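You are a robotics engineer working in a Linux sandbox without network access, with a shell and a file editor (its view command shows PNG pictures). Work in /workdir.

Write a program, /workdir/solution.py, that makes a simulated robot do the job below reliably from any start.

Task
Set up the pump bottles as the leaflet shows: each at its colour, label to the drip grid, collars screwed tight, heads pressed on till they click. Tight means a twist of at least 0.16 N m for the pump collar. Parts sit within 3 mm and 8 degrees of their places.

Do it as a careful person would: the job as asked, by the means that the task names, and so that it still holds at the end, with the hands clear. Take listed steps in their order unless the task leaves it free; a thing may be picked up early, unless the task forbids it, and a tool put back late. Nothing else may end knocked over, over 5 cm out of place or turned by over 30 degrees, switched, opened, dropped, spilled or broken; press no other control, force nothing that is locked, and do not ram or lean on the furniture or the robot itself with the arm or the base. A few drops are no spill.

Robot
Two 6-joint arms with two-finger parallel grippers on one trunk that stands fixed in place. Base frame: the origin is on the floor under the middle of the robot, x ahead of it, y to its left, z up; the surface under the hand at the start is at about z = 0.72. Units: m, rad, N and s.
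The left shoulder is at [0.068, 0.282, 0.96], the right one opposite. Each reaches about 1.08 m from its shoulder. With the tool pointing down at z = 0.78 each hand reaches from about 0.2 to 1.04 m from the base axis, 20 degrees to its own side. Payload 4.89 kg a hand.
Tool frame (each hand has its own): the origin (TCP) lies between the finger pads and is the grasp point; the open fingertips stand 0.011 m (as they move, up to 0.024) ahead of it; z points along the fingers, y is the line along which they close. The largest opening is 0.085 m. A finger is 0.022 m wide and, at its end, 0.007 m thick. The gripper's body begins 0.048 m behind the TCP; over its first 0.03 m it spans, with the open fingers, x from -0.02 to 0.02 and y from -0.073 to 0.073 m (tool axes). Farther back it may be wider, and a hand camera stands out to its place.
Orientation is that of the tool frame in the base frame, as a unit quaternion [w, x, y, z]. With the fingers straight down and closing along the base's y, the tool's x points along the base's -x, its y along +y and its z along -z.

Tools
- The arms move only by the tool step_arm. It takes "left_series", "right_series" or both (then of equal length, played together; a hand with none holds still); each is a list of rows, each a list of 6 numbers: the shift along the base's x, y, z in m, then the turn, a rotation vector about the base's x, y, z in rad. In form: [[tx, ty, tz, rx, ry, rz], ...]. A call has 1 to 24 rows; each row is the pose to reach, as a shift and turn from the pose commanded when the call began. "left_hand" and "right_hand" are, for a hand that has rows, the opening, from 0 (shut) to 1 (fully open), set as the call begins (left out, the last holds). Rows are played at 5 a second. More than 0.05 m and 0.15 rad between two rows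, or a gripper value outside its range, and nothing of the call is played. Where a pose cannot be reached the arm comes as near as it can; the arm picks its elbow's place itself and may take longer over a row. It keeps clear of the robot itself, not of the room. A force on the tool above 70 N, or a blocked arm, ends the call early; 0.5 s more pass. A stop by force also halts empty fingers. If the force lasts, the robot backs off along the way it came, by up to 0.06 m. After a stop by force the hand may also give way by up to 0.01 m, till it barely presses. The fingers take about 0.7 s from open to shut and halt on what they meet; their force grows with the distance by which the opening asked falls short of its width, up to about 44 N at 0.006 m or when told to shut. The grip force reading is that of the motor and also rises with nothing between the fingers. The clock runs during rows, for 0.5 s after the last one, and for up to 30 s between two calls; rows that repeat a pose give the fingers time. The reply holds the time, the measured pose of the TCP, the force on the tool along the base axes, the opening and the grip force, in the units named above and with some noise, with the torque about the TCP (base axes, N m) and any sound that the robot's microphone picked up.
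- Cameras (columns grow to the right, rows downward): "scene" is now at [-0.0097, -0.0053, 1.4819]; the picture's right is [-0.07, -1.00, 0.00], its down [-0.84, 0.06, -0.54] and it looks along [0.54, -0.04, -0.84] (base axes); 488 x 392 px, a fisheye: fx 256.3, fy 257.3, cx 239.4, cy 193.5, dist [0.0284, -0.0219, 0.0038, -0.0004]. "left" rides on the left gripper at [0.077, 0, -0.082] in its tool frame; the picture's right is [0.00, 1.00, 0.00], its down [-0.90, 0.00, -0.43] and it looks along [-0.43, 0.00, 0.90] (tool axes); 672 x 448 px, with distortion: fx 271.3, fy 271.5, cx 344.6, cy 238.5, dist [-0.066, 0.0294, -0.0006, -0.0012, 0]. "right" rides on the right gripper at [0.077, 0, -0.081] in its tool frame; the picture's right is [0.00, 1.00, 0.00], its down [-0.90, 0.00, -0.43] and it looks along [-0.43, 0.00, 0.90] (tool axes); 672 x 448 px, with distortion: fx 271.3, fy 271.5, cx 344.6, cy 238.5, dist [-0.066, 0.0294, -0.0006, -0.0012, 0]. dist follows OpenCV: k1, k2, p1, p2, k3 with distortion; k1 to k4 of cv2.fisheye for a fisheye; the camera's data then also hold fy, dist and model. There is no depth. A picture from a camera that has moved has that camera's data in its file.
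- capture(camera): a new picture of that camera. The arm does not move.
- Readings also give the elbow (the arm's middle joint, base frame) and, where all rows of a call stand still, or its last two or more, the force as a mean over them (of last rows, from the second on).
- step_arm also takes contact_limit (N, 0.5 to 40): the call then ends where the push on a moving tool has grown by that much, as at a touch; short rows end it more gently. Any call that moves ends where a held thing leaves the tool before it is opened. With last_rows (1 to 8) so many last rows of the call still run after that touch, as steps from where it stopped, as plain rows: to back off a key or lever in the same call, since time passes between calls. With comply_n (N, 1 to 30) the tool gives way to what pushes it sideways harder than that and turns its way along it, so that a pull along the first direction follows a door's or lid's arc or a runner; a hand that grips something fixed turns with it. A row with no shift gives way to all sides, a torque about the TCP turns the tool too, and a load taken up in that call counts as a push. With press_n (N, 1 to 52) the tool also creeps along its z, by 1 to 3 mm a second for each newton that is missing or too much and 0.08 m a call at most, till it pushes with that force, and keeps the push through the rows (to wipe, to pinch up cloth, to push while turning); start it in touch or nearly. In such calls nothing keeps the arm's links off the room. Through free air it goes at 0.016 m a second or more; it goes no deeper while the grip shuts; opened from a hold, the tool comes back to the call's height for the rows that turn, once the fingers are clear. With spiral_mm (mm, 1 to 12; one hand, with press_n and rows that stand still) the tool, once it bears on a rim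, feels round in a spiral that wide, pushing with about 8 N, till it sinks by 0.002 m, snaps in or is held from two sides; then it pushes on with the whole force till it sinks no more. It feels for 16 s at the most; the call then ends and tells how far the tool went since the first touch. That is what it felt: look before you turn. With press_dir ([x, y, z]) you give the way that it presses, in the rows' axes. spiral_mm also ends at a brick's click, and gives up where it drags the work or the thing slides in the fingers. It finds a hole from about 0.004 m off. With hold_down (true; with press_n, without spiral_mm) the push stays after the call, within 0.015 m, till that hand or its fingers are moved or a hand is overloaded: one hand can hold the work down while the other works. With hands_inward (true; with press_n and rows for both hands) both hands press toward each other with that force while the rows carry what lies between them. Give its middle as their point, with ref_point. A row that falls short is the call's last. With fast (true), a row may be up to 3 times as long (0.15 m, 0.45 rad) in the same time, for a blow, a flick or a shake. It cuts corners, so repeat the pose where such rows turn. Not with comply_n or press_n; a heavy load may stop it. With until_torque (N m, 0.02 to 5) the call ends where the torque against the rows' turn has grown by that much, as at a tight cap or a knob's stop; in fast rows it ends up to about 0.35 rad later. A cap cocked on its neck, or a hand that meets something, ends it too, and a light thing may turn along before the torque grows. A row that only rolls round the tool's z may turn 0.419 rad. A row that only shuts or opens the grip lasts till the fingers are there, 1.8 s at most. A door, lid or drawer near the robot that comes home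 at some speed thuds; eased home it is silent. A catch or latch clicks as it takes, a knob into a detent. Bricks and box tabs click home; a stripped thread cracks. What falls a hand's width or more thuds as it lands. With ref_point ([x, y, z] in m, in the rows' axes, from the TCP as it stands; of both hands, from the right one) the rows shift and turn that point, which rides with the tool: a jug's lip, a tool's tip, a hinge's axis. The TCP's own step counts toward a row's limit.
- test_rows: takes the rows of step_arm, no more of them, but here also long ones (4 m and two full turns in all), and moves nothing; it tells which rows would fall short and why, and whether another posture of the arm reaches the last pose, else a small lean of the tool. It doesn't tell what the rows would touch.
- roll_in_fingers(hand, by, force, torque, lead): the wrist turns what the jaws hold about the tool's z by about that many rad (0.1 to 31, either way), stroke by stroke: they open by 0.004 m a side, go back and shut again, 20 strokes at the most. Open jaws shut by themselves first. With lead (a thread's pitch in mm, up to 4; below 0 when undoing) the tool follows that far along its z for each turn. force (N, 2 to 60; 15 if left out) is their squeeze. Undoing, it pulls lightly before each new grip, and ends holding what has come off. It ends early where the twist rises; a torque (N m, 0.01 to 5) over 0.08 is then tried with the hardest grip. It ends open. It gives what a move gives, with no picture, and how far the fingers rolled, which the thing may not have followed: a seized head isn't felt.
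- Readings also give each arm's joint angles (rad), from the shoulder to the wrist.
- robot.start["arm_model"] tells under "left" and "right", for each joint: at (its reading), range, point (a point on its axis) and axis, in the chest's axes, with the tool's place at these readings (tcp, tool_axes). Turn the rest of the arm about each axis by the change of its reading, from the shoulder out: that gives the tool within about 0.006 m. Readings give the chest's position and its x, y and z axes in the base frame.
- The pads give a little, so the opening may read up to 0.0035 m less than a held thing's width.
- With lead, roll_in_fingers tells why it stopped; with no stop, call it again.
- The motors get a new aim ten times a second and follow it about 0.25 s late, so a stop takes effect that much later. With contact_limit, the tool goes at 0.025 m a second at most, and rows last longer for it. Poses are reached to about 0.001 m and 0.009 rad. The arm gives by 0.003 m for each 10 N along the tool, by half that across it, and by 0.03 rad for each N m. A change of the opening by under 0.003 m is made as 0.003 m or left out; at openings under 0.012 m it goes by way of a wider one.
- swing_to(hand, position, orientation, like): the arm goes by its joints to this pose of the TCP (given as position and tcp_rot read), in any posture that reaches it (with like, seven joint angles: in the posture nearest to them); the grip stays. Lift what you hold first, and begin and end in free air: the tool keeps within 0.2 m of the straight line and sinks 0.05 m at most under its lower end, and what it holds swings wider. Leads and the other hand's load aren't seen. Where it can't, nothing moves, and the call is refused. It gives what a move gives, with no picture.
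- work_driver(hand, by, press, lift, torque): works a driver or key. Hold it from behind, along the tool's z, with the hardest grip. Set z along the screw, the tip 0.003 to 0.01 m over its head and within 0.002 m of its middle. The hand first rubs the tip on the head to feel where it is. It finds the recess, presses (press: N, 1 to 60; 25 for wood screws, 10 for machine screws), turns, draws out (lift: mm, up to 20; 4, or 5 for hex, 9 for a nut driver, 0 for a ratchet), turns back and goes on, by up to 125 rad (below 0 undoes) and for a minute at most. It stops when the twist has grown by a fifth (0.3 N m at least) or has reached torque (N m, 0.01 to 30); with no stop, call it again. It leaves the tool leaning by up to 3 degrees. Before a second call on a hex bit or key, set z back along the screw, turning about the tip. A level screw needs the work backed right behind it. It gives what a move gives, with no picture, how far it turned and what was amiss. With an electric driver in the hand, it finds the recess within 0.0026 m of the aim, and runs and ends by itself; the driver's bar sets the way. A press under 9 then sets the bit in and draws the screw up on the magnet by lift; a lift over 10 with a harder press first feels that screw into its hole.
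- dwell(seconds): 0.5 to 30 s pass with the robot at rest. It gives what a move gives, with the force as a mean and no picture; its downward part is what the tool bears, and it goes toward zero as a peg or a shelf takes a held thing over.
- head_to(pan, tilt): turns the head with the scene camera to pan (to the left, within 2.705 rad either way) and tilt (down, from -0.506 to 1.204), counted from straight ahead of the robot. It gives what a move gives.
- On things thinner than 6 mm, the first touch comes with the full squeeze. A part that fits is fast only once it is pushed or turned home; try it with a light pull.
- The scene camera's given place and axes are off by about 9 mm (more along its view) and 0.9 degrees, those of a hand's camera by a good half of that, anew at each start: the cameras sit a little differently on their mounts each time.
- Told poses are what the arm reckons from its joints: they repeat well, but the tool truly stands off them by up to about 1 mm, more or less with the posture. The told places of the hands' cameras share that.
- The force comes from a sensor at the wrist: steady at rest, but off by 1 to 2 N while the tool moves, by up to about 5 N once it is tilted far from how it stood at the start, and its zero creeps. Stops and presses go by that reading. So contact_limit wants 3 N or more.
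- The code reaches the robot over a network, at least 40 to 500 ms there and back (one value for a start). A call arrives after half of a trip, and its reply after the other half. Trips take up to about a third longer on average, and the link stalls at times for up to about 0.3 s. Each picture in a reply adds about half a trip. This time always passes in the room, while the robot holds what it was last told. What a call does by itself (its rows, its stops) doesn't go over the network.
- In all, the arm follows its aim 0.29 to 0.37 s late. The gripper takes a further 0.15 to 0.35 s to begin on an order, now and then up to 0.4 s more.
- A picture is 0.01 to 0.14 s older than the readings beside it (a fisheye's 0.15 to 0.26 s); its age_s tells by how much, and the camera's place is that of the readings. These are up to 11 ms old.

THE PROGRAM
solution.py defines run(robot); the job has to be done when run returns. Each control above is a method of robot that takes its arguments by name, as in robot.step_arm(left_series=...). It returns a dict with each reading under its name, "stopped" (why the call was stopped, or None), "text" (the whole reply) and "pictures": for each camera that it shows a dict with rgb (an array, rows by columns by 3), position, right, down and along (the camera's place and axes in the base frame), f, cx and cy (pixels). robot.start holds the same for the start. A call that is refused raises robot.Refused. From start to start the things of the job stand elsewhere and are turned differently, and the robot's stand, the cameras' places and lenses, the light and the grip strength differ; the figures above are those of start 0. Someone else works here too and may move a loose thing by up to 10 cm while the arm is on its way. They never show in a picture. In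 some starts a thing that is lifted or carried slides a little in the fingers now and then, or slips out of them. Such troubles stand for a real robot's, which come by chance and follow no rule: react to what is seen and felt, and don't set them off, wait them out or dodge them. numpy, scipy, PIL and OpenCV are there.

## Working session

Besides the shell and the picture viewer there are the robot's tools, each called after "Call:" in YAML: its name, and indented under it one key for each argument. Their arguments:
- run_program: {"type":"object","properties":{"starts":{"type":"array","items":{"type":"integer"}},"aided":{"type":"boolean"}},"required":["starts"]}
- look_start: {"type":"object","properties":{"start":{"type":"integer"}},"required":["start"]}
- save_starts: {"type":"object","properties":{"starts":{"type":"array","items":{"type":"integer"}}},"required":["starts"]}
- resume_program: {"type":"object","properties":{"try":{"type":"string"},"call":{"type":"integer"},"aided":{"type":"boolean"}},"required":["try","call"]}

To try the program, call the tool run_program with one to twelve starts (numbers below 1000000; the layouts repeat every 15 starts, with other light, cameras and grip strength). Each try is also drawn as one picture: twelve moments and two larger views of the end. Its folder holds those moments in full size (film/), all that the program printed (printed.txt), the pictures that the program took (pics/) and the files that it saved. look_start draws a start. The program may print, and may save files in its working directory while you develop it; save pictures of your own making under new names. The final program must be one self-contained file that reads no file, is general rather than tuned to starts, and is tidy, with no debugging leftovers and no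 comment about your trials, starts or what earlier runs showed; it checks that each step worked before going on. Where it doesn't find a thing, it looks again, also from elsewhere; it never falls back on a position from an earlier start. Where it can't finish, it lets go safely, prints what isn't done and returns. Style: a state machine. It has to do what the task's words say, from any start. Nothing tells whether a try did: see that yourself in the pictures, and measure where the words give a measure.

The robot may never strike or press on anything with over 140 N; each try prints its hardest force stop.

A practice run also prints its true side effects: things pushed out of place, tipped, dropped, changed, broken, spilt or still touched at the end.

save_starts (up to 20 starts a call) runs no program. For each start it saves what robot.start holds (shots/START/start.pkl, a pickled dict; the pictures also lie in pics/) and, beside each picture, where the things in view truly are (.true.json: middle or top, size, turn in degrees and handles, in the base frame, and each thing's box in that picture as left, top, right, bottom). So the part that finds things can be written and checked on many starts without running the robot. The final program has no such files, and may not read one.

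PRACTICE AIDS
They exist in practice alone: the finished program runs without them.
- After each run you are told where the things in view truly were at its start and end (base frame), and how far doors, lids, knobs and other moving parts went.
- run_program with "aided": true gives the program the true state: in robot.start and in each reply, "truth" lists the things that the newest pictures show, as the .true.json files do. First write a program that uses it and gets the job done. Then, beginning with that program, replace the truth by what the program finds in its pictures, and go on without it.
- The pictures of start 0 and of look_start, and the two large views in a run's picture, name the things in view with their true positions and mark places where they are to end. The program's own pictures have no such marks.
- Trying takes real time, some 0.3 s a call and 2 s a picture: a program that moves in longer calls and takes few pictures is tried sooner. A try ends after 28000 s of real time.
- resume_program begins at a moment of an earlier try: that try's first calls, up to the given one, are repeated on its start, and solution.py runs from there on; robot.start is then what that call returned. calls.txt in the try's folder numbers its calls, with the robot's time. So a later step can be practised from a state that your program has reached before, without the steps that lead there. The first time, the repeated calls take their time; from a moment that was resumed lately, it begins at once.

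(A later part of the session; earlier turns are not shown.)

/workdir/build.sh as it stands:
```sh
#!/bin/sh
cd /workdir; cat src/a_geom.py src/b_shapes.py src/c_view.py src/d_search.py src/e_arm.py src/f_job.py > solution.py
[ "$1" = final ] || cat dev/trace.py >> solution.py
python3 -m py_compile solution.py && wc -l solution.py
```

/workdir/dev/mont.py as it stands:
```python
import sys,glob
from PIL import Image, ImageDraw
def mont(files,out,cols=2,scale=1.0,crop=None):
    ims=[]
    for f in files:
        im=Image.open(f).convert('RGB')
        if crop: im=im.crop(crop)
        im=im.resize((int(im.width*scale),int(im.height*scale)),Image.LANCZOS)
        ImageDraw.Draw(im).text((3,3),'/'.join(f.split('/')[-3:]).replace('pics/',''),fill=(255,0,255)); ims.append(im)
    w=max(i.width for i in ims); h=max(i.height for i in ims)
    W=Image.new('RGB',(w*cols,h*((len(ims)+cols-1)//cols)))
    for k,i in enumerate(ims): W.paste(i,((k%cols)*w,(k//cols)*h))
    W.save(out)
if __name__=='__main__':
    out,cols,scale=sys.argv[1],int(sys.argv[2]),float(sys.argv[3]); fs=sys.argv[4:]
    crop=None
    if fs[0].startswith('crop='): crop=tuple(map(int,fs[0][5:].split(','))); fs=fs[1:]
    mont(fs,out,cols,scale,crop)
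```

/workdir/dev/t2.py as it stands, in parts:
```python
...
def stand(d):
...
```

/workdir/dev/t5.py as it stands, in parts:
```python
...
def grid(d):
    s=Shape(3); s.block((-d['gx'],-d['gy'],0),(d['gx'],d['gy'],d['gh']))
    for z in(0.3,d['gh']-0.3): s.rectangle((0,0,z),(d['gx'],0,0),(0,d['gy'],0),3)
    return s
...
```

```bash
cd /workdir; head -24 runs/071_start157/trace.txt | cut -c1-190; grep -E "^SEAT|load" runs/071_start157/trace.txt; ./build.sh final; cp -r src backup/src_072; cp solution.py backup/final_072.py; awk 'length>120' solution.py; python3 -m pyflakes solution.py 2>&1 | head; diff backup/final_070.py solution.py
```

```text
CARRY 1 collar tight on the teal bottle
  #1 t344 r5   [839.9 106.9 928.5] j-0.43 F [0.6, -0.7, 0.4] Tz -0.01 o31.4 
  #2 look
    load COLLAR_TOP d [-0.2 -0.5 -5.6] [-0.   0.5  0. ] n 84 firm 0.19 best 0.88
    fit STAND+7 d [ 0.  -0.1 -0.5] [0. 0. 0.] n 1310 s 0.74
    find STAND+7 1.2s [769.   66.1 719.3] y-127.0 l0.0 n1310 s0.74
SEAT 1 collar tight on the teal bottle
  #3 t350 r5  conta=8 [839.5 107.  906.8] j-0.43 F [1.0, -0.2, 0.2] Tz -0.01 o31.4 
  #4 look
    load COLLAR_TOP d [0.1 0.2 0. ] [ 0.  0. -0.] n 84 firm 0.87 best 0.89
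    fit STAND+7 d [ 0.3  0.3 -0.2] [0. 0. 0.] n 1264 s 0.74
    find STAND+7 1.7s [769.3  66.3 719. ] y-127.0 l0.0 n1264 s0.74
    fit BOTTLE+1 d [-0.6 -0.4  0. ] [ 0.   0.  -0.9] n 188 s 0.90
  #5 t354 r4   [839.1 106.8 899.7] j-0.42 F [0.3, -0.2, 0.5] Tz 0.00 o31.4 
  #6 t356 r8  conta=4 [839.6 106.6 868.5] j-0.42 F [0.8, 0.0, 0.0] Tz 0.00 o31.4 
  #7 t358 r20  conta=4 [839.4 106.8 863.9] j-0.42 F [0.5, -0.1, 1.0] Tz 0.00 o31.4 stopped in row 8 : touch; the commanded pose now lies on the row's line, as far along as the tool got
  #8 t359 r1 o=41  [839.4 106.8 863.9] j-0.42 F [0.5, -0.2, 0.1] Tz -0.01 o41.6 
VERIFY 1 collar tight on the teal bottle
  #9 t360 r3   [839.8 106.6 904.2] j-0.42 F [0.5, -0.3, 0.3] Tz -0.02 o41.6 
  #10 t362 r5 o=85  [839.9 106.6 924.5] j-0.42 F [0.2, -0.7, 0.7] Tz 0.00 o85.1 
  #11 look
    fit STAND+7 d [ 0.1 -0.1  0.3] [0. 0. 0.] n 1310 s 0.80
    fit BOTTLE+1 d [ 0.  -0.1  0. ] [ 0.   0.  -0.2] n 146 s 0.95
    exam COLLAR_TOP d [ 0.   0.  10.1] [ 0.   0.1 -0. ] n 64 s 0.78
    load COLLAR_TOP d [-0.2 -0.5 -5.6] [-0.   0.5  0. ] n 84 firm 0.19 best 0.88
SEAT 1 collar tight on the teal bottle
    load COLLAR_TOP d [0.1 0.2 0. ] [ 0.  0. -0.] n 84 firm 0.87 best 0.89
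    load COLLAR_TOP d [-0.5 -0.2 -0. ] [-0.   0.1  0. ] n 92 firm 0.89 best 0.89
SEAT 1 collar tight on the orange bottle
    load COLLAR_TOP d [ 0.  -0.1  0. ] [-0.  0.  0.] n 90 firm 0.84 best 0.86
    load COLLAR_TOP d [-0.4 -0.2  0. ] [-0.   0.1  0. ] n 92 firm 0.89 best 0.91
SEAT 1 collar tight on the purple bottle
    load COLLAR_TOP d [ 0.  -0.   0.3] [-0.   0.7  0. ] n 92 firm 0.78 best 0.92
2135 solution.py
python3.13: No module named pyflakes
1145a1146
>     drops_at: float = 1.5   # from how far above its seat it slides home by itself
1148a1150
>     slips: tuple = (-8, -4, 0, 4, 8)    # along the fingers, as far as the hand's camera can tell them apart
1183c1185,1186
<                  entry=STAND_TOP - STAND_FLOOR, tilts=tuple(range(20, 66, 5)), overlap=7.5) for colour in COLOURS}
---
>                  entry=STAND_TOP - STAND_FLOOR, drops_at=8, tilts=tuple(range(20, 66, 5)), overlap=7.5)
>     for colour in COLOURS}
1185c1188
<                    lift=95, entry=84, down_at=6)
---
>                    lift=95, entry=84, drops_at=10, slips=(0, 4), down_at=6)
1655c1658
<         (shape, held), = self.load()
---
>         kind, ((shape, held),) = self.thing.kind, self.load()
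1659,1660c1662,1663
<         def fit(pose, play, reaches):
<             return fit_shape(shape, pose, [view], [
---
>         def fit(part, pose, play, reaches):
>             return fit_shape(part, pose, [view], [
1665c1668
<         def best_near(poses):
---
>         def best_near(part, poses):
1667c1670,1671
<             return max((fit(pose, *search) for pose in poses for search in searches), key=lambda other: other.support)
---
>             fits = (fit(part, pose, *search) for pose in poses for search in searches)
>             return max(fits, key=lambda other: other.support)
1669c1673
<         best, moved = fit(held, 0.25, (3, 2, 1.5)), best_near(self.thing.kind.rolled(held))
---
>         best, moved = fit(shape, held, 0.25, (3, 2, 1.5)), best_near(shape, kind.rolled(held))
1672,1678c1676,1682
<         if best.support < 0.65:
<             swung = best_near(hinged(pads, across * angle * DEG) @ held.shifted(along * slip * MM)
<                               for angle in range(-48, 49, 8) for slip in (0, 4))
<             swung = best_near(self.thing.kind.rolled(swung.pose))
<             if swung.support > best.support + 0.15:
<                 best = swung
<         if best.support > 0.4:
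---
>         if best.support < 0.7:
>             poses = (hinged(pads, across * angle * DEG) @ held.shifted(along * slip * MM)
>                      for angle in range(-48, 49, 8) for slip in kind.slips)
>             moved = best_near(shape, kind.rolled(best_near(kind.tumbled.shape, poses).pose))
>             if moved.support > max(best.support + 0.18, 0.65):
>                 best = moved
>         if best.support > 0.5:
1931c1935
<         def stands_proud(height=max(kind.loose_at, 1.5)):
---
>         def stands_proud(height=max(kind.loose_at, kind.drops_at)):
1946c1950
<             return State.SEAT
---
>             return State.SEAT if self.visits[State.SEAT] % 4 else State.PUT_BACK
2099c2103
<         """The thing has shifted in the fingers or has nowhere to go: lower it where it was taken, and let go."""
---
>         """The thing sits badly in the fingers or has nowhere to go: lower it where it was taken, and let go."""
```

Call:
run_program:
  starts: [160,161,162,163,164,165,166,167,168,169,170,171]

```text
start 160: the program ran to its end; ended at 1038 s after 449 calls; force stops 0; side effects: none; picture: runs/072_start160/film.png
truly, at the start (base frame, m): bamboo bottle stand middle [0.733, 0.207, 0.74], turned -124.0 degrees; teal bottle middle [0.948, 0.366, 0.781], turned -136.0 degrees; pump insert middle [0.569, -0.032, 0.786], turned -136.0 degrees; orange bottle middle [0.895, 0.316, 0.781], turned -136.0 degrees; pump insert middle [0.523, -0.078, 0.786], turned -136.0 degrees; purple bottle middle [1.001, 0.417, 0.781], turned -136.0 degrees; pump insert middle [0.476, -0.123, 0.786], turned -136.0 degrees; drip grid middle [0.855, 0.435, 0.731], turned -147.0 degrees; pump collar middle [0.509, 0.034, 0.732], turned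 -136.0 degrees; pump head middle [0.453, 0.091, 0.733], turned -136.0 degrees; pump collar middle [0.46, -0.013, 0.732], turned -136.0 degrees; pump head middle [0.404, 0.044, 0.733], turned -136.0 degrees; pump collar middle [0.411, -0.061, 0.732], turned -136.0 degrees; pump head middle [0.356, -0.004, 0.733], turned -136.0 degrees; pump parts tray middle [0.463, -0.017, 0.766], turned -136.0 degrees; empty bottle tray middle [0.906, 0.41, 0.728], turned -136.0 degrees
truly, at the end (base frame, m): bamboo bottle stand middle [0.733, 0.207, 0.74], turned -124.0 degrees; teal bottle middle [0.801, 0.251, 0.789], turned -125.0 degrees; pump insert middle [0.76, 0.189, 0.819], turned -143.0 degrees; orange bottle middle [0.759, 0.189, 0.789], turned -126.0 degrees; pump insert middle [0.801, 0.25, 0.819], turned -143.0 degrees; purple bottle middle [0.717, 0.127, 0.789], turned -126.0 degrees; pump insert middle [0.718, 0.127, 0.819], turned -127.0 degrees; drip grid middle [0.698, 0.231, 0.739], turned -124.0 degrees; pump collar middle [0.759, 0.189, 0.842], turned -150.0 degrees; pump head middle [0.752, 0.194, 0.877], turned -127.0 degrees; pump collar middle [0.801, 0.251, 0.842], turned -149.0 degrees; pump head middle [0.794, 0.256, 0.877], turned -126.0 degrees; pump collar middle [0.717, 0.127, 0.842], turned -135.0 degrees; pump head middle [0.71, 0.132, 0.877], turned -127.0 degrees; pump bottle leaflet middle [0.923, -0.018, 0.853], turned -127.0 degrees; pump parts tray middle [0.463, -0.017, 0.766], turned -136.0 degrees
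The pump bottles are set up.

start 161: the program ran to its end; ended at 1014 s after 477 calls; force stops 0; side effects: none; picture: runs/072_start161/film.png
truly, at the start (base frame, m): bamboo bottle stand middle [0.776, 0.131, 0.74], turned -151.0 degrees; teal bottle middle [1.063, 0.285, 0.781], turned -124.0 degrees; pump insert middle [0.668, -0.127, 0.786], turned -130.0 degrees; orange bottle middle [1.023, 0.224, 0.781], turned -124.0 degrees; pump insert middle [0.625, -0.177, 0.786], turned -130.0 degrees; purple bottle middle [1.103, 0.345, 0.781], turned -124.0 degrees; pump insert middle [0.583, -0.226, 0.786], turned -130.0 degrees; drip grid middle [0.963, 0.351, 0.731], turned -124.0 degrees; pump collar middle [0.601, -0.066, 0.732], turned -130.0 degrees; pump head middle [0.54, -0.015, 0.733], turned -130.0 degrees; pump collar middle [0.557, -0.118, 0.732], turned -130.0 degrees; pump head middle [0.496, -0.067, 0.733], turned -130.0 degrees; pump collar middle [0.513, -0.17, 0.732], turned -130.0 degrees; pump head middle [0.452, -0.118, 0.733], turned -130.0 degrees; pump parts tray middle [0.561, -0.121, 0.766], turned -130.0 degrees
truly, at the end (base frame, m): bamboo bottle stand middle [0.776, 0.131, 0.74], turned -151.0 degrees; teal bottle middle [0.857, 0.139, 0.789], turned -153.0 degrees; pump insert middle [0.857, 0.139, 0.819], turned -164.0 degrees; orange bottle middle [0.792, 0.103, 0.789], turned -153.0 degrees; pump insert middle [0.791, 0.103, 0.819], turned -166.0 degrees; purple bottle middle [0.726, 0.067, 0.789], turned -153.0 degrees; pump insert middle [0.726, 0.067, 0.819], turned -150.0 degrees; drip grid middle [0.756, 0.169, 0.739], turned -151.0 degrees; pump collar middle [0.857, 0.139, 0.842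], turned -174.0 degrees; pump head middle [0.853, 0.148, 0.877], turned -154.0 degrees; pump collar middle [0.792, 0.103, 0.842], turned -176.0 degrees; pump head middle [0.787, 0.112, 0.877], turned -153.0 degrees; pump collar middle [0.726, 0.067, 0.842], turned -155.0 degrees; pump head middle [0.721, 0.076, 0.877], turned -153.0 degrees; pump parts tray middle [0.561, -0.121, 0.766], turned -130.0 degrees; pump bottle leaflet middle [0.997, -0.128, 0.853], turned -135.0 degrees
The pump bottles are set up.

start 162: the program ran to its end; ended at 987 s after 445 calls; force stops 0; side effects: none; picture: runs/072_start162/film.png
truly, at the start (base frame, m): bamboo bottle stand middle [0.777, 0.053, 0.74], turned -144.0 degrees; teal bottle middle [0.999, 0.215, 0.781], turned -137.0 degrees; pump insert middle [0.639, -0.172, 0.786], turned -135.0 degrees; orange bottle middle [0.946, 0.166, 0.781], turned -137.0 degrees; pump insert middle [0.593, -0.218, 0.786], turned -135.0 degrees; purple bottle middle [1.053, 0.265, 0.781], turned -137.0 degrees; pump insert middle [0.547, -0.264, 0.786], turned -135.0 degrees; drip grid middle [0.918, 0.304, 0.731], turned -137.0 degrees; pump collar middle [0.577, -0.106, 0.732], turned -135.0 degrees; pump head middle [0.521, -0.05, 0.733], turned -135.0 degrees; pump collar middle [0.529, -0.154, 0.732], turned -135.0 degrees; pump head middle [0.473, -0.098, 0.733], turned -135.0 degrees; pump collar middle [0.481, -0.202, 0.732], turned -135.0 degrees; pump head middle [0.425, -0.146, 0.733], turned -135.0 degrees; pump parts tray middle [0.533, -0.157, 0.766], turned -135.0 degrees
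truly, at the end (base frame, m): bamboo bottle stand middle [0.777, 0.053, 0.74], turned -144.0 degrees; teal bottle middle [0.857, 0.071, 0.789], turned -146.0 degrees; pump insert middle [0.857, 0.07, 0.819], turned -158.0 degrees; orange bottle middle [0.796, 0.027, 0.789], turned -146.0 degrees; pump insert middle [0.796, 0.027, 0.819], turned -141.0 degrees; purple bottle middle [0.735, -0.017, 0.789], turned -146.0 degrees; pump insert middle [0.735, -0.017, 0.819], turned -153.0 degrees; drip grid middle [0.753, 0.088, 0.739], turned -144.0 degrees; pump collar middle [0.857, 0.071, 0.842], turned -169.0 degrees; pump head middle [0.852, 0.078, 0.877], turned -145.0 degrees; pump collar middle [0.796, 0.027, 0.842], turned -146.0 degrees; pump head middle [0.791, 0.035, 0.877], turned -146.0 degrees; pump collar middle [0.735, -0.017, 0.842], turned -144.0 degrees; pump head middle [0.729, -0.009, 0.877], turned -147.0 degrees; pump bottle leaflet middle [1.001, -0.14, 0.853], turned -140.0 degrees; pump parts tray middle [0.533, -0.157, 0.766], turned -135.0 degrees
The pump bottles are set up.

start 163: the program ran to its end; ended at 1112 s after 466 calls; force stops 0; side effects: none; picture: runs/072_start163/film.png
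truly, at the start (base frame, m): bamboo bottle stand middle [0.71, 0.115, 0.74], turned -115.0 degrees; teal bottle middle [0.975, 0.304, 0.781], turned -135.0 degrees; pump insert middle [0.568, -0.101, 0.786], turned -135.0 degrees; orange bottle middle [0.924, 0.253, 0.781], turned -135.0 degrees; pump insert middle [0.522, -0.147, 0.786], turned -135.0 degrees; purple bottle middle [1.026, 0.356, 0.781], turned -135.0 degrees; pump insert middle [0.476, -0.193, 0.786], turned -135.0 degrees; drip grid middle [0.889, 0.389, 0.731], turned -135.0 degrees; pump collar middle [0.506, -0.035, 0.732], turned -135.0 degrees; pump head middle [0.45, 0.021, 0.733], turned -135.0 degrees; pump collar middle [0.458, -0.083, 0.732], turned -135.0 degrees; pump head middle [0.402, -0.027, 0.733], turned -135.0 degrees; pump collar middle [0.41, -0.132, 0.732], turned -135.0 degrees; pump head middle [0.354, -0.075, 0.733], turned -135.0 degrees; pump parts tray middle [0.462, -0.087, 0.766], turned -135.0 degrees; pump bottle leaflet middle [0.884, -0.097, 0.853], turned -130.0 degrees
truly, at the end (base frame, m): bamboo bottle stand middle [0.711, 0.115, 0.74], turned -115.0 degrees; teal bottle middle [0.771, 0.17, 0.789], turned -117.0 degrees; pump insert middle [0.771, 0.169, 0.819], turned -130.0 degrees; orange bottle middle [0.74, 0.102, 0.789], turned -116.0 degrees; pump insert middle [0.739, 0.102, 0.819], turned -110.0 degrees; purple bottle middle [0.708, 0.034, 0.789], turned -116.0 degrees; pump insert middle [0.708, 0.033, 0.819], turned -121.0 degrees; drip grid middle [0.672, 0.134, 0.739], turned -115.0 degrees; pump collar middle [0.771, 0.17, 0.842], turned -139.0 degrees; pump head middle [0.763, 0.173, 0.877], turned -117.0 degrees; pump collar middle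 [0.74, 0.102, 0.842], turned -125.0 degrees; pump head middle [0.731, 0.106, 0.877], turned -117.0 degrees; pump collar middle [0.708, 0.034, 0.842], turned -125.0 degrees; pump head middle [0.699, 0.038, 0.877], turned -117.0 degrees; pump bottle leaflet middle [0.884, -0.097, 0.853], turned -130.0 degrees; pump parts tray middle [0.462, -0.087, 0.766], turned -135.0 degrees
The pump bottles are set up.

start 164: the program ran to its end; ended at 1015 s after 495 calls; force stops 0; side effects: none; picture: runs/072_start164/film.png
truly, at the start (base frame, m): bamboo bottle stand middle [0.71, 0.143, 0.74], turned -101.0 degrees; teal bottle middle [0.989, 0.324, 0.781], turned -138.0 degrees; pump insert middle [0.568, -0.101, 0.786], turned -135.0 degrees; orange bottle middle [0.935, 0.275, 0.781], turned -138.0 degrees; pump insert middle [0.522, -0.147, 0.786], turned -135.0 degrees; purple bottle middle [1.044, 0.372, 0.781], turned -138.0 degrees; pump insert middle [0.476, -0.193, 0.786], turned -135.0 degrees; drip grid middle [0.91, 0.414, 0.731], turned -138.0 degrees; pump collar middle [0.506, -0.035, 0.732], turned -135.0 degrees; pump head middle [0.45, 0.021, 0.733], turned -135.0 degrees; pump collar middle [0.476, -0.115, 0.732], turned 90.0 degrees; pump head middle [0.402, -0.027, 0.733], turned -135.0 degrees; pump collar middle [0.41, -0.132, 0.732], turned -135.0 degrees; pump head middle [0.354, -0.075, 0.733], turned -135.0 degrees; pump parts tray middle [0.462, -0.087, 0.766], turned -135.0 degrees; pump bottle leaflet middle [0.895, -0.114, 0.853], turned -132.0 degrees
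truly, at the end (base frame, m): bamboo bottle stand middle [0.711, 0.143, 0.74], turned -101.0 degrees; teal bottle middle [0.757, 0.21, 0.789], turned -103.0 degrees; pump insert middle [0.757, 0.21, 0.819], turned -109.0 degrees; orange bottle middle [0.742, 0.137, 0.789], turned -103.0 degrees; pump insert middle [0.742, 0.137, 0.819], turned -117.0 degrees; purple bottle middle [0.727, 0.063, 0.789], turned -103.0 degrees; pump insert middle [0.727, 0.063, 0.819], turned -105.0 degrees; drip grid middle [0.669, 0.152, 0.739], turned -101.0 degrees; pump collar middle [0.757, 0.21, 0.842], turned -124.0 degrees; pump head middle [0.747, 0.212, 0.877], turned -105.0 degrees; pump collar middle [0.727, 0.063, 0.842], turned 113.0 degrees; pump head middle [0.733, 0.139, 0.877], turned -103.0 degrees; pump collar middle [0.742, 0.137, 0.842], turned -112.0 degrees; pump head middle [0.718, 0.065, 0.877], turned -103.0 degrees; pump bottle leaflet middle [0.895, -0.114, 0.853], turned -132.0 degrees; tile sponge middle [1.068, -0.205, 0.997]
The pump bottles are set up.

start 165: the program ran to its end; ended at 986 s after 455 calls; force stops 0; side effects: none; picture: runs/072_start165/film.png
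truly, at the start (base frame, m): bamboo bottle stand middle [0.717, 0.12, 0.74], turned -105.0 degrees; teal bottle middle [1.03, 0.301, 0.781], turned -129.0 degrees; pump insert middle [0.604, -0.129, 0.786], turned -134.0 degrees; orange bottle middle [0.984, 0.244, 0.781], turned -129.0 degrees; pump insert middle [0.559, -0.176, 0.786], turned -134.0 degrees; purple bottle middle [1.075, 0.357, 0.781], turned -129.0 degrees; pump insert middle [0.513, -0.222, 0.786], turned -134.0 degrees; drip grid middle [0.936, 0.376, 0.731], turned -129.0 degrees; pump collar middle [0.542, -0.064, 0.732], turned -134.0 degrees; pump head middle [0.485, -0.009, 0.733], turned -134.0 degrees; pump collar middle [0.509, -0.116, 0.732], turned 106.0 degrees; pump head middle [0.437, -0.057, 0.733], turned -134.0 degrees; pump collar middle [0.447, -0.162, 0.732], turned -134.0 degrees; pump head middle [0.39, -0.106, 0.733], turned -134.0 degrees; pump bottle leaflet middle [0.92, -0.138, 0.853], turned -135.0 degrees; pump parts tray middle [0.498, -0.116, 0.766], turned -134.0 degrees
truly, at the end (base frame, m): bamboo bottle stand middle [0.717, 0.12, 0.74], turned -106.0 degrees; teal bottle middle [0.768, 0.184, 0.789], turned -107.0 degrees; pump insert middle [0.767, 0.185, 0.819], turned -119.0 degrees; orange bottle middle [0.747, 0.112, 0.789], turned -107.0 degrees; pump insert middle [0.747, 0.112, 0.819], turned -110.0 degrees; purple bottle middle [0.727, 0.04, 0.789], turned -107.0 degrees; pump insert middle [0.728, 0.039, 0.819], turned -108.0 degrees; drip grid middle [0.675, 0.131, 0.739], turned 75.0 degrees; pump collar middle [0.768, 0.184, 0.842], turned -129.0 degrees; pump head middle [0.758, 0.188, 0.877], turned -107.0 degrees; pump collar middle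 [0.727, 0.04, 0.842], turned 125.0 degrees; pump head middle [0.738, 0.115, 0.877], turned -107.0 degrees; pump collar middle [0.747, 0.112, 0.842], turned -114.0 degrees; pump head middle [0.719, 0.042, 0.877], turned -106.0 degrees; pump bottle leaflet middle [0.92, -0.138, 0.853], turned -135.0 degrees; pump parts tray middle [0.498, -0.116, 0.766], turned -134.0 degrees
The pump bottles are set up.

start 166: the program ran to its end; ended at 953 s after 474 calls; force stops 0; side effects: none; picture: runs/072_start166/film.png
truly, at the start (base frame, m): bamboo bottle stand middle [0.684, 0.075, 0.74], turned -117.0 degrees; teal bottle middle [0.966, 0.251, 0.781], turned -134.0 degrees; pump insert middle [0.603, -0.136, 0.786], turned -135.0 degrees; orange bottle middle [0.916, 0.199, 0.781], turned -134.0 degrees; pump insert middle [0.557, -0.182, 0.786], turned -135.0 degrees; purple bottle middle [1.016, 0.304, 0.781], turned -134.0 degrees; pump insert middle [0.511, -0.228, 0.786], turned -135.0 degrees; drip grid middle [0.905, 0.334, 0.731], turned 44.0 degrees; pump collar middle [0.542, -0.071, 0.732], turned -135.0 degrees; pump head middle [0.485, -0.014, 0.733], turned -135.0 degrees; pump collar middle [0.494, -0.119, 0.732], turned -135.0 degrees; pump head middle [0.437, -0.062, 0.733], turned -135.0 degrees; pump collar middle [0.445, -0.167, 0.732], turned -135.0 degrees; pump head middle [0.389, -0.111, 0.733], turned -135.0 degrees; pump parts tray middle [0.497, -0.122, 0.766], turned -135.0 degrees; pump bottle leaflet middle [0.954, -0.131, 0.853], turned -128.0 degrees
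truly, at the end (base frame, m): bamboo bottle stand middle [0.684, 0.075, 0.74], turned -118.0 degrees; teal bottle middle [0.747, 0.127, 0.789], turned -119.0 degrees; pump insert middle [0.747, 0.126, 0.819], turned -128.0 degrees; orange bottle middle [0.713, 0.06, 0.789], turned -119.0 degrees; pump insert middle [0.713, 0.06, 0.819], turned -120.0 degrees; purple bottle middle [0.678, -0.006, 0.789], turned -119.0 degrees; pump insert middle [0.679, -0.007, 0.819], turned -115.0 degrees; drip grid middle [0.646, 0.095, 0.739], turned 62.0 degrees; pump collar middle [0.747, 0.127, 0.842], turned -146.0 degrees; pump head middle [0.739, 0.131, 0.877], turned -120.0 degrees; pump collar middle [0.713, 0.06, 0.842], turned -127.0 degrees; pump head middle [0.704, 0.065, 0.877], turned -119.0 degrees; pump collar middle [0.678, -0.006, 0.842], turned -127.0 degrees; pump head middle [0.67, -0.002, 0.877], turned -121.0 degrees; pump parts tray middle [0.497, -0.122, 0.766], turned -135.0 degrees; pump bottle leaflet middle [0.954, -0.131, 0.853], turned -128.0 degrees
The pump bottles are set up.

start 167: the program ran to its end; ended at 988 s after 466 calls; force stops 0; side effects: none; picture: runs/072_start167/film.png
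truly, at the start (base frame, m): bamboo bottle stand middle [0.734, 0.083, 0.74], turned -115.0 degrees; teal bottle middle [1.036, 0.274, 0.781], turned -139.0 degrees; pump insert middle [0.604, -0.139, 0.786], turned -137.0 degrees; orange bottle middle [0.981, 0.227, 0.781], turned -139.0 degrees; pump insert middle [0.556, -0.183, 0.786], turned -137.0 degrees; purple bottle middle [1.091, 0.322, 0.781], turned -139.0 degrees; pump insert middle [0.509, -0.228, 0.786], turned -137.0 degrees; drip grid middle [0.957, 0.365, 0.731], turned -139.0 degrees; pump collar middle [0.545, -0.071, 0.732], turned -137.0 degrees; pump head middle [0.491, -0.013, 0.733], turned -137.0 degrees; pump collar middle [0.557, -0.124, 0.732], turned 130.0 degrees; pump head middle [0.441, -0.059, 0.733], turned -137.0 degrees; pump collar middle [0.445, -0.164, 0.732], turned -137.0 degrees; pump head middle [0.391, -0.105, 0.733], turned -137.0 degrees; pump parts tray middle [0.499, -0.121, 0.766], turned -137.0 degrees; pump bottle leaflet middle [0.963, -0.143, 0.853], turned -138.0 degrees
truly, at the end (base frame, m): bamboo bottle stand middle [0.734, 0.083, 0.74], turned -116.0 degrees; teal bottle middle [0.796, 0.137, 0.789], turned -117.0 degrees; pump insert middle [0.796, 0.137, 0.819], turned -125.0 degrees; orange bottle middle [0.763, 0.069, 0.789], turned -117.0 degrees; pump insert middle [0.764, 0.069, 0.819], turned -120.0 degrees; purple bottle middle [0.731, 0.001, 0.789], turned -117.0 degrees; pump insert middle [0.731, 0.001, 0.819], turned -120.0 degrees; drip grid middle [0.696, 0.102, 0.739], turned -115.0 degrees; pump collar middle [0.796, 0.137, 0.842], turned -142.0 degrees; pump head middle [0.787, 0.141, 0.877], turned -118.0 degrees; pump collar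 middle [0.731, 0.001, 0.842], turned 140.0 degrees; pump head middle [0.755, 0.073, 0.878], turned -118.0 degrees; pump collar middle [0.763, 0.069, 0.842], turned -128.0 degrees; pump head middle [0.722, 0.006, 0.877], turned -118.0 degrees; pump bottle leaflet middle [0.963, -0.143, 0.853], turned -138.0 degrees; pump parts tray middle [0.499, -0.121, 0.766], turned -137.0 degrees
The pump bottles are set up.

start 168: the program ran to its end; ended at 1090 s after 483 calls; force stops 0; side effects: none; picture: runs/072_start168/film.png
truly, at the start (base frame, m): bamboo bottle stand middle [0.767, 0.151, 0.74], turned -136.0 degrees; teal bottle middle [1.069, 0.352, 0.781], turned -134.0 degrees; pump insert middle [0.674, -0.062, 0.786], turned -132.0 degrees; orange bottle middle [1.018, 0.3, 0.781], turned -134.0 degrees; pump insert middle [0.631, -0.11, 0.786], turned -132.0 degrees; purple bottle middle [1.119, 0.405, 0.781], turned -134.0 degrees; pump insert middle [0.588, -0.159, 0.786], turned -132.0 degrees; drip grid middle [0.983, 0.436, 0.731], turned -134.0 degrees; pump collar middle [0.609, 0.001, 0.732], turned -132.0 degrees; pump head middle [0.55, 0.053, 0.733], turned -132.0 degrees; pump collar middle [0.565, -0.029, 0.732], turned -21.0 degrees; pump head middle [0.504, 0.003, 0.733], turned -132.0 degrees; pump collar middle [0.519, -0.101, 0.732], turned -132.0 degrees; pump head middle [0.459, -0.048, 0.733], turned -132.0 degrees; pump parts tray middle [0.568, -0.054, 0.766], turned -132.0 degrees
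truly, at the end (base frame, m): bamboo bottle stand middle [0.767, 0.151, 0.74], turned -136.0 degrees; teal bottle middle [0.843, 0.18, 0.789], turned -138.0 degrees; pump insert middle [0.79, 0.128, 0.819], turned -153.0 degrees; orange bottle middle [0.789, 0.128, 0.789], turned -138.0 degrees; pump insert middle [0.844, 0.18, 0.819], turned -151.0 degrees; purple bottle middle [0.735, 0.076, 0.789], turned -137.0 degrees; pump insert middle [0.736, 0.076, 0.819], turned -135.0 degrees; drip grid middle [0.738, 0.182, 0.739], turned -136.0 degrees; pump collar middle [0.789, 0.128, 0.842], turned -160.0 degrees; pump head middle [0.784, 0.136, 0.877], turned -140.0 degrees; pump collar middle [0.843, 0.18, 0.842], turned -61.0 degrees; pump head middle [0.837, 0.187, 0.877], turned -139.0 degrees; pump collar middle [0.735, 0.076, 0.842], turned -159.0 degrees; pump head middle [0.729, 0.084, 0.877], turned -139.0 degrees; pump parts tray middle [0.568, -0.054, 0.766], turned -132.0 degrees; pump bottle leaflet middle [1.042, -0.012, 0.853], turned -127.0 degrees
The pump bottles are set up.

start 169: the program ran to its end; ended at 1003 s after 462 calls; force stops 0; side effects: none; picture: runs/072_start169/film.png
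truly, at the start (base frame, m): bamboo bottle stand middle [0.706, 0.196, 0.74], turned -118.0 degrees; teal bottle middle [0.953, 0.365, 0.781], turned -130.0 degrees; pump insert middle [0.565, -0.035, 0.786], turned -137.0 degrees; orange bottle middle [0.907, 0.309, 0.781], turned -130.0 degrees; pump insert middle [0.517, -0.079, 0.786], turned -137.0 degrees; purple bottle middle [1.0, 0.42, 0.781], turned -130.0 degrees; pump insert middle [0.47, -0.123, 0.786], turned -137.0 degrees; drip grid middle [0.862, 0.442, 0.731], turned -130.0 degrees; pump collar middle [0.506, 0.034, 0.732], turned -137.0 degrees; pump head middle [0.452, 0.092, 0.733], turned -137.0 degrees; pump collar middle [0.456, -0.013, 0.732], turned -137.0 degrees; pump head middle [0.402, 0.046, 0.733], turned -137.0 degrees; pump collar middle [0.406, -0.059, 0.732], turned -137.0 degrees; pump head middle [0.352, 0.0, 0.733], turned -137.0 degrees; pump bottle leaflet middle [0.868, -0.035, 0.853], turned -139.0 degrees; pump parts tray middle [0.46, -0.016, 0.766], turned -137.0 degrees
truly, at the end (base frame, m): bamboo bottle stand middle [0.706, 0.196, 0.74], turned -118.0 degrees; teal bottle middle [0.77, 0.247, 0.789], turned -120.0 degrees; pump insert middle [0.735, 0.18, 0.819], turned -139.0 degrees; orange bottle middle [0.734, 0.181, 0.789], turned -120.0 degrees; pump insert middle [0.77, 0.247, 0.819], turned -137.0 degrees; purple bottle middle [0.699, 0.115, 0.789], turned -120.0 degrees; pump insert middle [0.699, 0.114, 0.819], turned -125.0 degrees; drip grid middle [0.669, 0.216, 0.739], turned -118.0 degrees; pump collar middle [0.734, 0.181, 0.842], turned -145.0 degrees; pump head middle [0.726, 0.185, 0.878], turned -120.0 degrees; pump collar middle [0.77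, 0.247, 0.842], turned -145.0 degrees; pump head middle [0.762, 0.252, 0.877], turned -121.0 degrees; pump collar middle [0.699, 0.115, 0.842], turned -131.0 degrees; pump head middle [0.691, 0.119, 0.877], turned -121.0 degrees; pump bottle leaflet middle [0.868, -0.035, 0.853], turned -139.0 degrees; pump parts tray middle [0.46, -0.016, 0.766], turned -137.0 degrees
The pump bottles are set up.

start 170: the program ran to its end; ended at 1078 s after 550 calls; force stops 0; side effects: none; picture: runs/072_start170/film.png
truly, at the start (base frame, m): bamboo bottle stand middle [0.704, 0.101, 0.74], turned -143.0 degrees; teal bottle middle [0.963, 0.247, 0.781], turned -140.0 degrees; pump insert middle [0.599, -0.129, 0.786], turned -133.0 degrees; orange bottle middle [0.908, 0.2, 0.781], turned -140.0 degrees; pump insert middle [0.555, -0.177, 0.786], turned -133.0 degrees; purple bottle middle [1.019, 0.294, 0.781], turned -140.0 degrees; pump insert middle [0.51, -0.224, 0.786], turned -133.0 degrees; drip grid middle [0.902, 0.334, 0.731], turned -104.0 degrees; pump collar middle [0.534, -0.066, 0.732], turned -133.0 degrees; pump head middle [0.476, -0.012, 0.733], turned -133.0 degrees; pump collar middle [0.488, -0.116, 0.732], turned -133.0 degrees; pump head middle [0.43, -0.062, 0.733], turned -133.0 degrees; pump collar middle [0.442, -0.166, 0.732], turned -133.0 degrees; pump head middle [0.384, -0.112, 0.733], turned -133.0 degrees; pump parts tray middle [0.492, -0.119, 0.766], turned -133.0 degrees; empty bottle tray middle [0.924, 0.293, 0.728], turned -140.0 degrees
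truly, at the end (base frame, m): bamboo bottle stand middle [0.704, 0.101, 0.74], turned -143.0 degrees; teal bottle middle [0.783, 0.12, 0.789], turned -145.0 degrees; pump insert middle [0.783, 0.121, 0.819], turned -160.0 degrees; orange bottle middle [0.723, 0.076, 0.789], turned -145.0 degrees; pump insert middle [0.723, 0.076, 0.819], turned -145.0 degrees; purple bottle middle [0.663, 0.031, 0.789], turned -145.0 degrees; pump insert middle [0.663, 0.031, 0.819], turned -160.0 degrees; drip grid middle [0.679, 0.136, 0.739], turned 37.0 degrees; pump collar middle [0.783, 0.12, 0.842], turned -168.0 degrees; pump head middle [0.778, 0.129, 0.877], turned -147.0 degrees; pump collar middle [0.723, 0.076, 0.842], turned -151.0 degrees; pump head middle [0.718, 0.084, 0.877], turned -145.0 degrees; pump collar middle [0.663, 0.031, 0.842], turned -150.0 degrees; pump head middle [0.658, 0.039, 0.877], turned -147.0 degrees; pump parts tray middle [0.492, -0.119, 0.766], turned -133.0 degrees; pump bottle leaflet middle [0.963, -0.073, 0.853], turned -136.0 degrees
The pump bottles are set up.

start 171: the program ran to its end; ended at 1082 s after 494 calls; force stops 0; side effects: none; picture: runs/072_start171/film.png
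truly, at the start (base frame, m): bamboo bottle stand middle [0.724, 0.122, 0.74], turned -122.0 degrees; teal bottle middle [0.976, 0.267, 0.781], turned -138.0 degrees; pump insert middle [0.6, -0.131, 0.786], turned -133.0 degrees; orange bottle middle [0.921, 0.219, 0.781], turned -138.0 degrees; pump insert middle [0.556, -0.179, 0.786], turned -133.0 degrees; purple bottle middle [1.03, 0.316, 0.781], turned -138.0 degrees; pump insert middle [0.512, -0.227, 0.786], turned -133.0 degrees; drip grid middle [0.896, 0.357, 0.731], turned -138.0 degrees; pump collar middle [0.536, -0.068, 0.732], turned -133.0 degrees; pump head middle [0.477, -0.014, 0.733], turned -133.0 degrees; pump collar middle [0.49, -0.118, 0.732], turned -133.0 degrees; pump head middle [0.431, -0.064, 0.733], turned -133.0 degrees; pump collar middle [0.444, -0.168, 0.732], turned -133.0 degrees; pump head middle [0.385, -0.115, 0.733], turned -133.0 degrees; pump parts tray middle [0.493, -0.122, 0.766], turned -133.0 degrees; pump bottle leaflet middle [0.967, -0.129, 0.853], turned -132.0 degrees
truly, at the end (base frame, m): bamboo bottle stand middle [0.724, 0.122, 0.74], turned -122.0 degrees; teal bottle middle [0.791, 0.169, 0.789], turned -124.0 degrees; pump insert middle [0.791, 0.169, 0.819], turned -139.0 degrees; orange bottle middle [0.751, 0.105, 0.789], turned -123.0 degrees; pump insert middle [0.751, 0.106, 0.819], turned -122.0 degrees; purple bottle middle [0.711, 0.042, 0.789], turned -123.0 degrees; pump insert middle [0.711, 0.042, 0.819], turned -112.0 degrees; drip grid middle [0.688, 0.146, 0.739], turned -122.0 degrees; pump collar middle [0.791, 0.169, 0.842], turned -147.0 degrees; pump head middle [0.783, 0.174, 0.877], turned -124.0 degrees; pump collar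 middle [0.751, 0.105, 0.842], turned -129.0 degrees; pump head middle [0.743, 0.111, 0.877], turned -125.0 degrees; pump collar middle [0.711, 0.042, 0.842], turned -129.0 degrees; pump head middle [0.703, 0.047, 0.877], turned -125.0 degrees; pump bottle leaflet middle [0.967, -0.129, 0.853], turned -132.0 degrees; pump parts tray middle [0.493, -0.122, 0.766], turned -133.0 degrees
Interrupted in CARRY: stopped in row 5 (left hand): the held thing left the tool; the commanded pose is now the measured one
The pump bottles are set up.
```

```bash
cd /workdir; cmp solution.py runs/072_start171/solution.py && echo "solution.py is the file that was run"; python3 - <<'E'
import numpy as np
# start: stand(x,y,yaw), grid(x,y,yaw), teal, orange, purple bottles (x,y,yaw), head yaws
D={160:[(.733,.207,-124),(.698,.231,-124),(.801,.251,-125),(.759,.189,-126),(.717,.127,-126),(-127,-126,-127)],
161:[(.776,.131,-151),(.756,.169,-151),(.857,.139,-153),(.792,.103,-153),(.726,.067,-153),(-154,-153,-153)],
162:[(.777,.053,-144),(.753,.088,-144),(.857,.071,-146),(.796,.027,-146),(.735,-.017,-146),(-145,-146,-147)],
163:[(.711,.115,-115),(.672,.134,-115),(.771,.170,-117),(.740,.102,-116),(.708,.034,-116),(-117,-117,-117)],
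164:[(.711,.143,-101),(.669,.152,-101),(.757,.210,-103),(.742,.137,-103),(.727,.063,-103),(-105,-103,-103)],
165:[(.717,.120,-106),(.675,.131,75),(.768,.184,-107),(.747,.112,-107),(.727,.040,-107),(-107,-107,-106)],
166:[(.684,.075,-118),(.646,.095,62),(.747,.127,-119),(.713,.060,-119),(.678,-.006,-119),(-120,-119,-121)],
167:[(.734,.083,-116),(.696,.102,-115),(.796,.137,-117),(.763,.069,-117),(.731,.001,-117),(-118,-118,-118)],
168:[(.767,.151,-136),(.738,.182,-136),(.843,.180,-138),(.789,.128,-138),(.735,.076,-137),(-140,-139,-139)],
169:[(.706,.196,-118),(.669,.216,-118),(.770,.247,-120),(.734,.181,-120),(.699,.115,-120),(-120,-121,-121)],
170:[(.704,.101,-143),(.679,.136,37),(.783,.120,-145),(.723,.076,-145),(.663,.031,-145),(-147,-145,-147)],
171:[(.724,.122,-122),(.688,.146,-122),(.791,.169,-124),(.751,.105,-123),(.711,.042,-123),(-124,-125,-125)]}
for s,(st,g,*b,h) in D.items():
    c,n=np.cos(np.radians(st[2])),np.sin(np.radians(st[2]))
    err=[np.hypot(st[0]*1e3+c*x-n*y-p[0]*1e3,st[1]*1e3+n*x+c*y-p[1]*1e3) for p,(x,y) in zip([g,*b],[(0,-43),(-75,32.15),(0,32.15),(75,32.15)])]
    yaw=[abs((g[2]-st[2]+90)%180-90)]+[abs(p[2]-st[2]) for p in b]+[abs(y-st[2]) for y in h]
    print(s,'worst %.1f mm, %d deg'%(max(err),max(yaw)))
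E
grep -c "" runs/072_*/printed.txt; grep -nE "open\(|import |pickle|TODO|start [0-9]|trial|debug" solution.py; python3 dev/mont.py dev/m3.png 4 0.7 $(for d in runs/072_start1*; do ls $d/pics/*_left.png | sort -t/ -k4 -n | tail -1; done)
```

```text
solution.py is the file that was run
160 worst 0.7 mm, 3 deg
161 worst 0.9 mm, 3 deg
162 worst 1.3 mm, 3 deg
163 worst 1.0 mm, 2 deg
164 worst 1.3 mm, 4 deg
165 worst 1.2 mm, 1 deg
166 worst 1.1 mm, 3 deg
167 worst 1.1 mm, 2 deg
168 worst 0.9 mm, 4 deg
169 worst 1.0 mm, 3 deg
170 worst 1.1 mm, 4 deg
171 worst 1.3 mm, 3 deg
runs/072_start160/printed.txt:1
runs/072_start161/printed.txt:1
runs/072_start162/printed.txt:1
runs/072_start163/printed.txt:1
runs/072_start164/printed.txt:1
runs/072_start165/printed.txt:1
runs/072_start166/printed.txt:1
runs/072_start167/printed.txt:1
runs/072_start168/printed.txt:1
runs/072_start169/printed.txt:1
runs/072_start170/printed.txt:1
runs/072_start171/printed.txt:2
16:import enum
17:import itertools
18:from collections import Counter
19:from copy import copy
20:from dataclasses import dataclass, replace
21:from functools import cached_property, lru_cache
23:import cv2
24:import numpy as np
25:from scipy.optimize import least_squares
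26:from scipy.spatial.distance import cdist
27:from scipy.spatial.transform import Rotation
```

View /workdir/dev/m3.png

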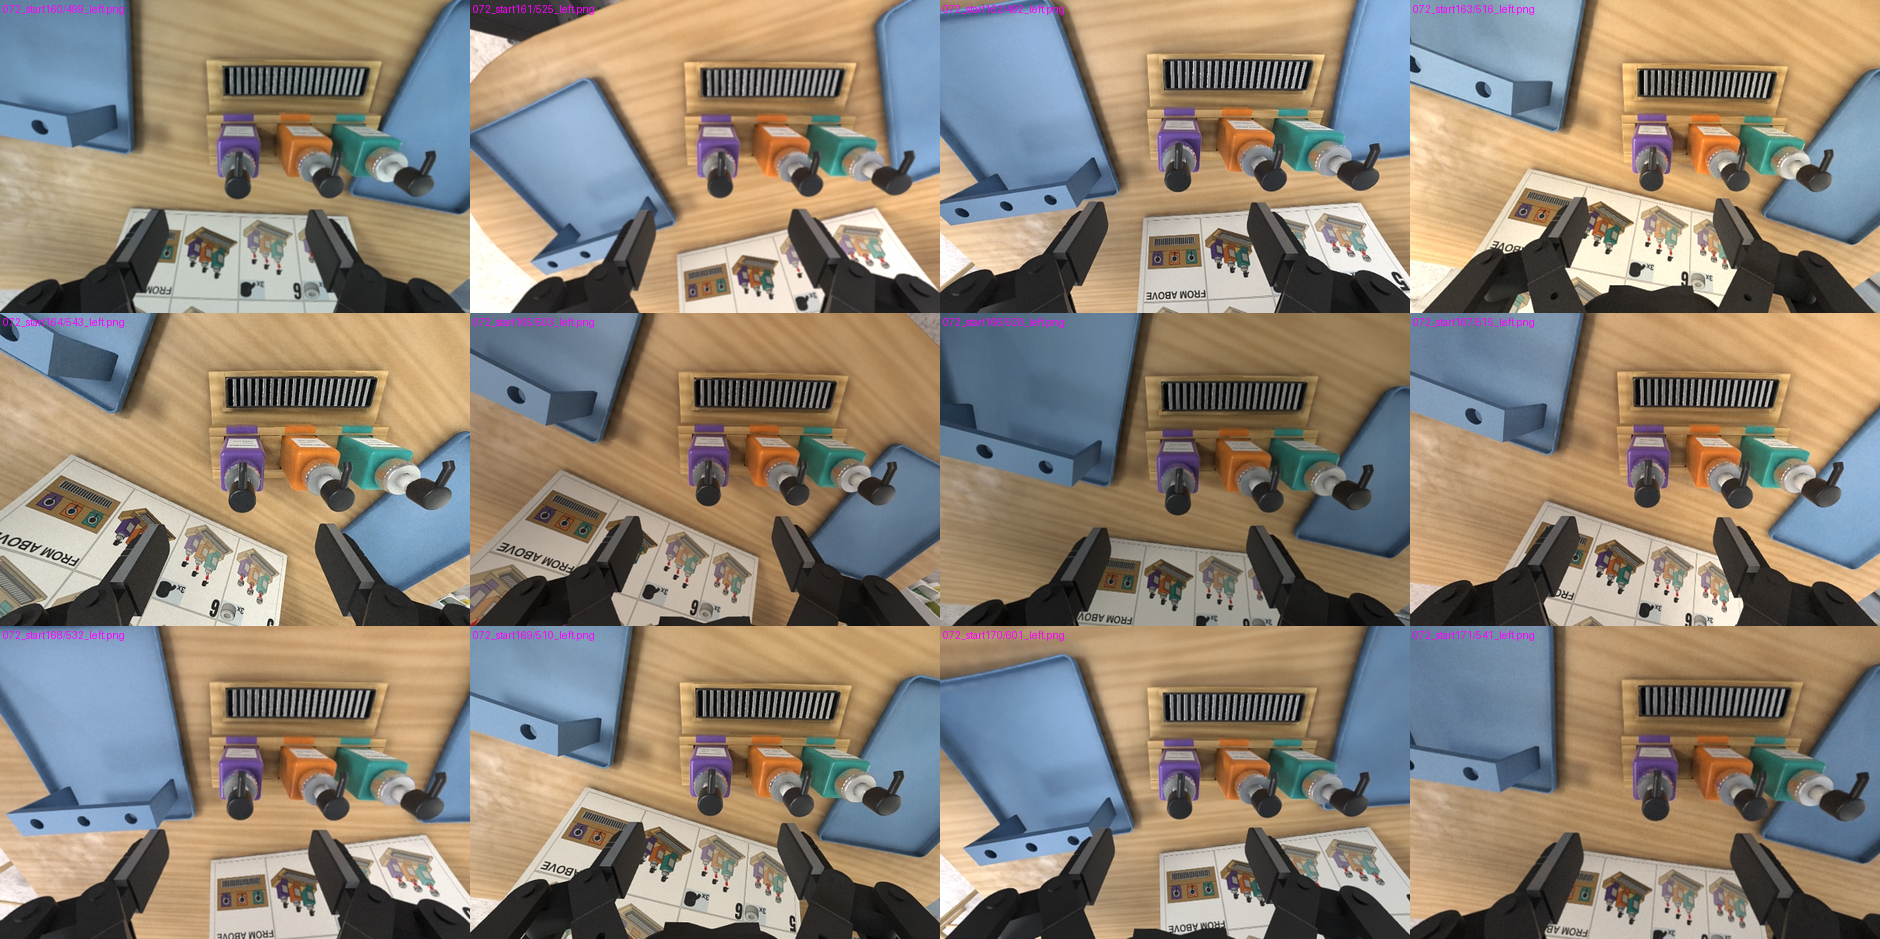

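View /workdir/runs/072_start171/film.png

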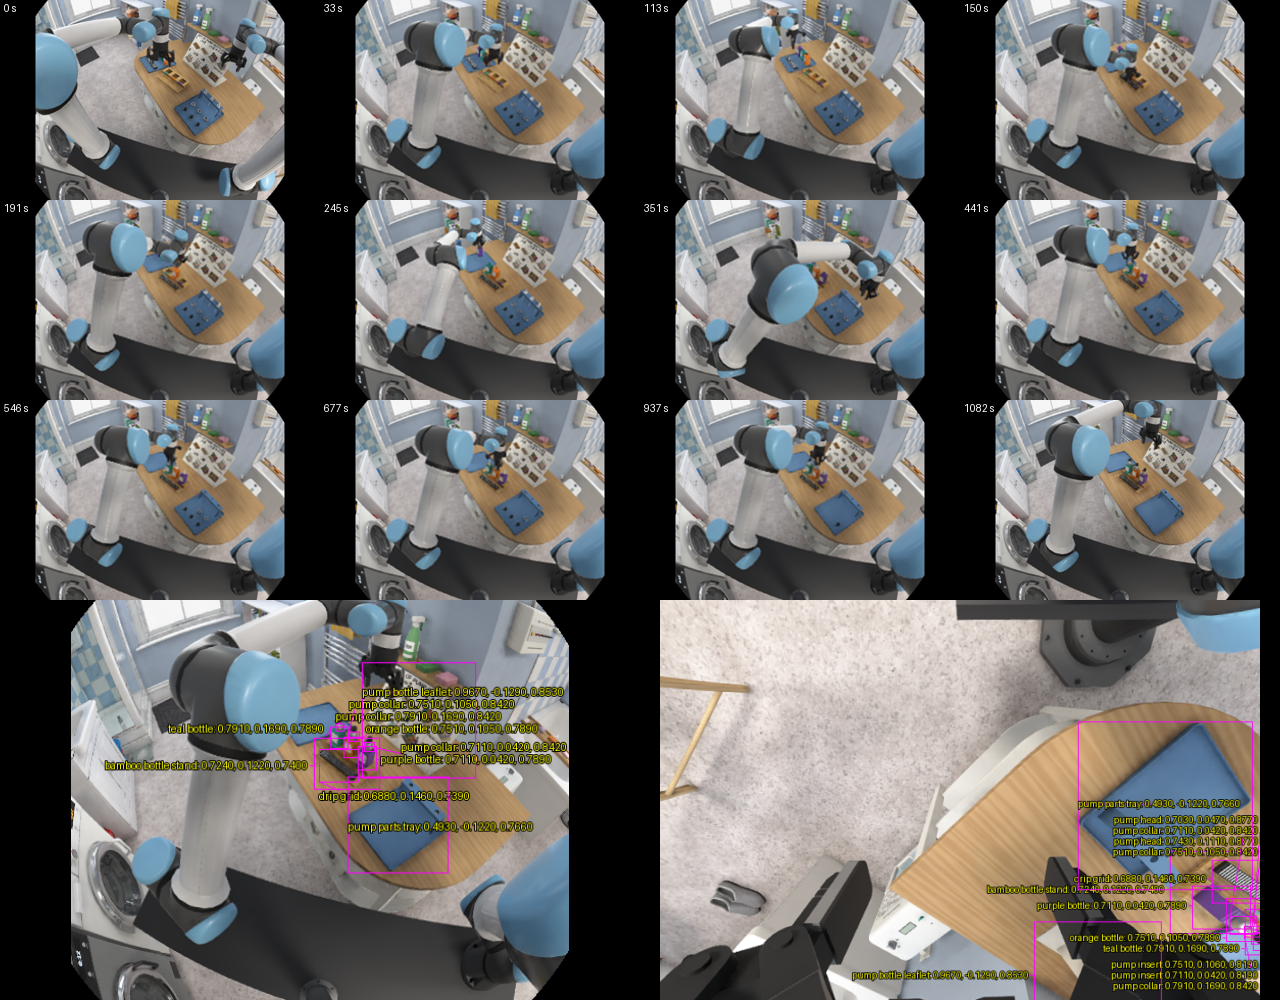

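```bash
cd /workdir; python3 - <<'E'
import re,glob
for d in sorted(glob.glob('runs/072_start*')):
    L=[l.split() for l in open(d+'/calls.txt')]
    print(d[-3:],'captures',sum(l[-1]=='capture' for l in L),'calls',len(L))
E
python3 dev/mont.py dev/m3.png 10 0.29 $(ls runs/072_start171/pics/*_left.png | sort -t/ -k4 -n | sed -n 12,71p); python3 dev/mont.py dev/m4.png 10 0.29 $(ls runs/072_start170/pics/*_left.png | sort -t/ -k4 -n | sed -n 12,111p)
```

```text
160 captures 85 calls 449
161 captures 85 calls 477
162 captures 85 calls 445
163 captures 85 calls 466
164 captures 85 calls 495
165 captures 88 calls 455
166 captures 89 calls 474
167 captures 88 calls 466
168 captures 85 calls 483
169 captures 85 calls 462
170 captures 88 calls 550
171 captures 91 calls 494
```

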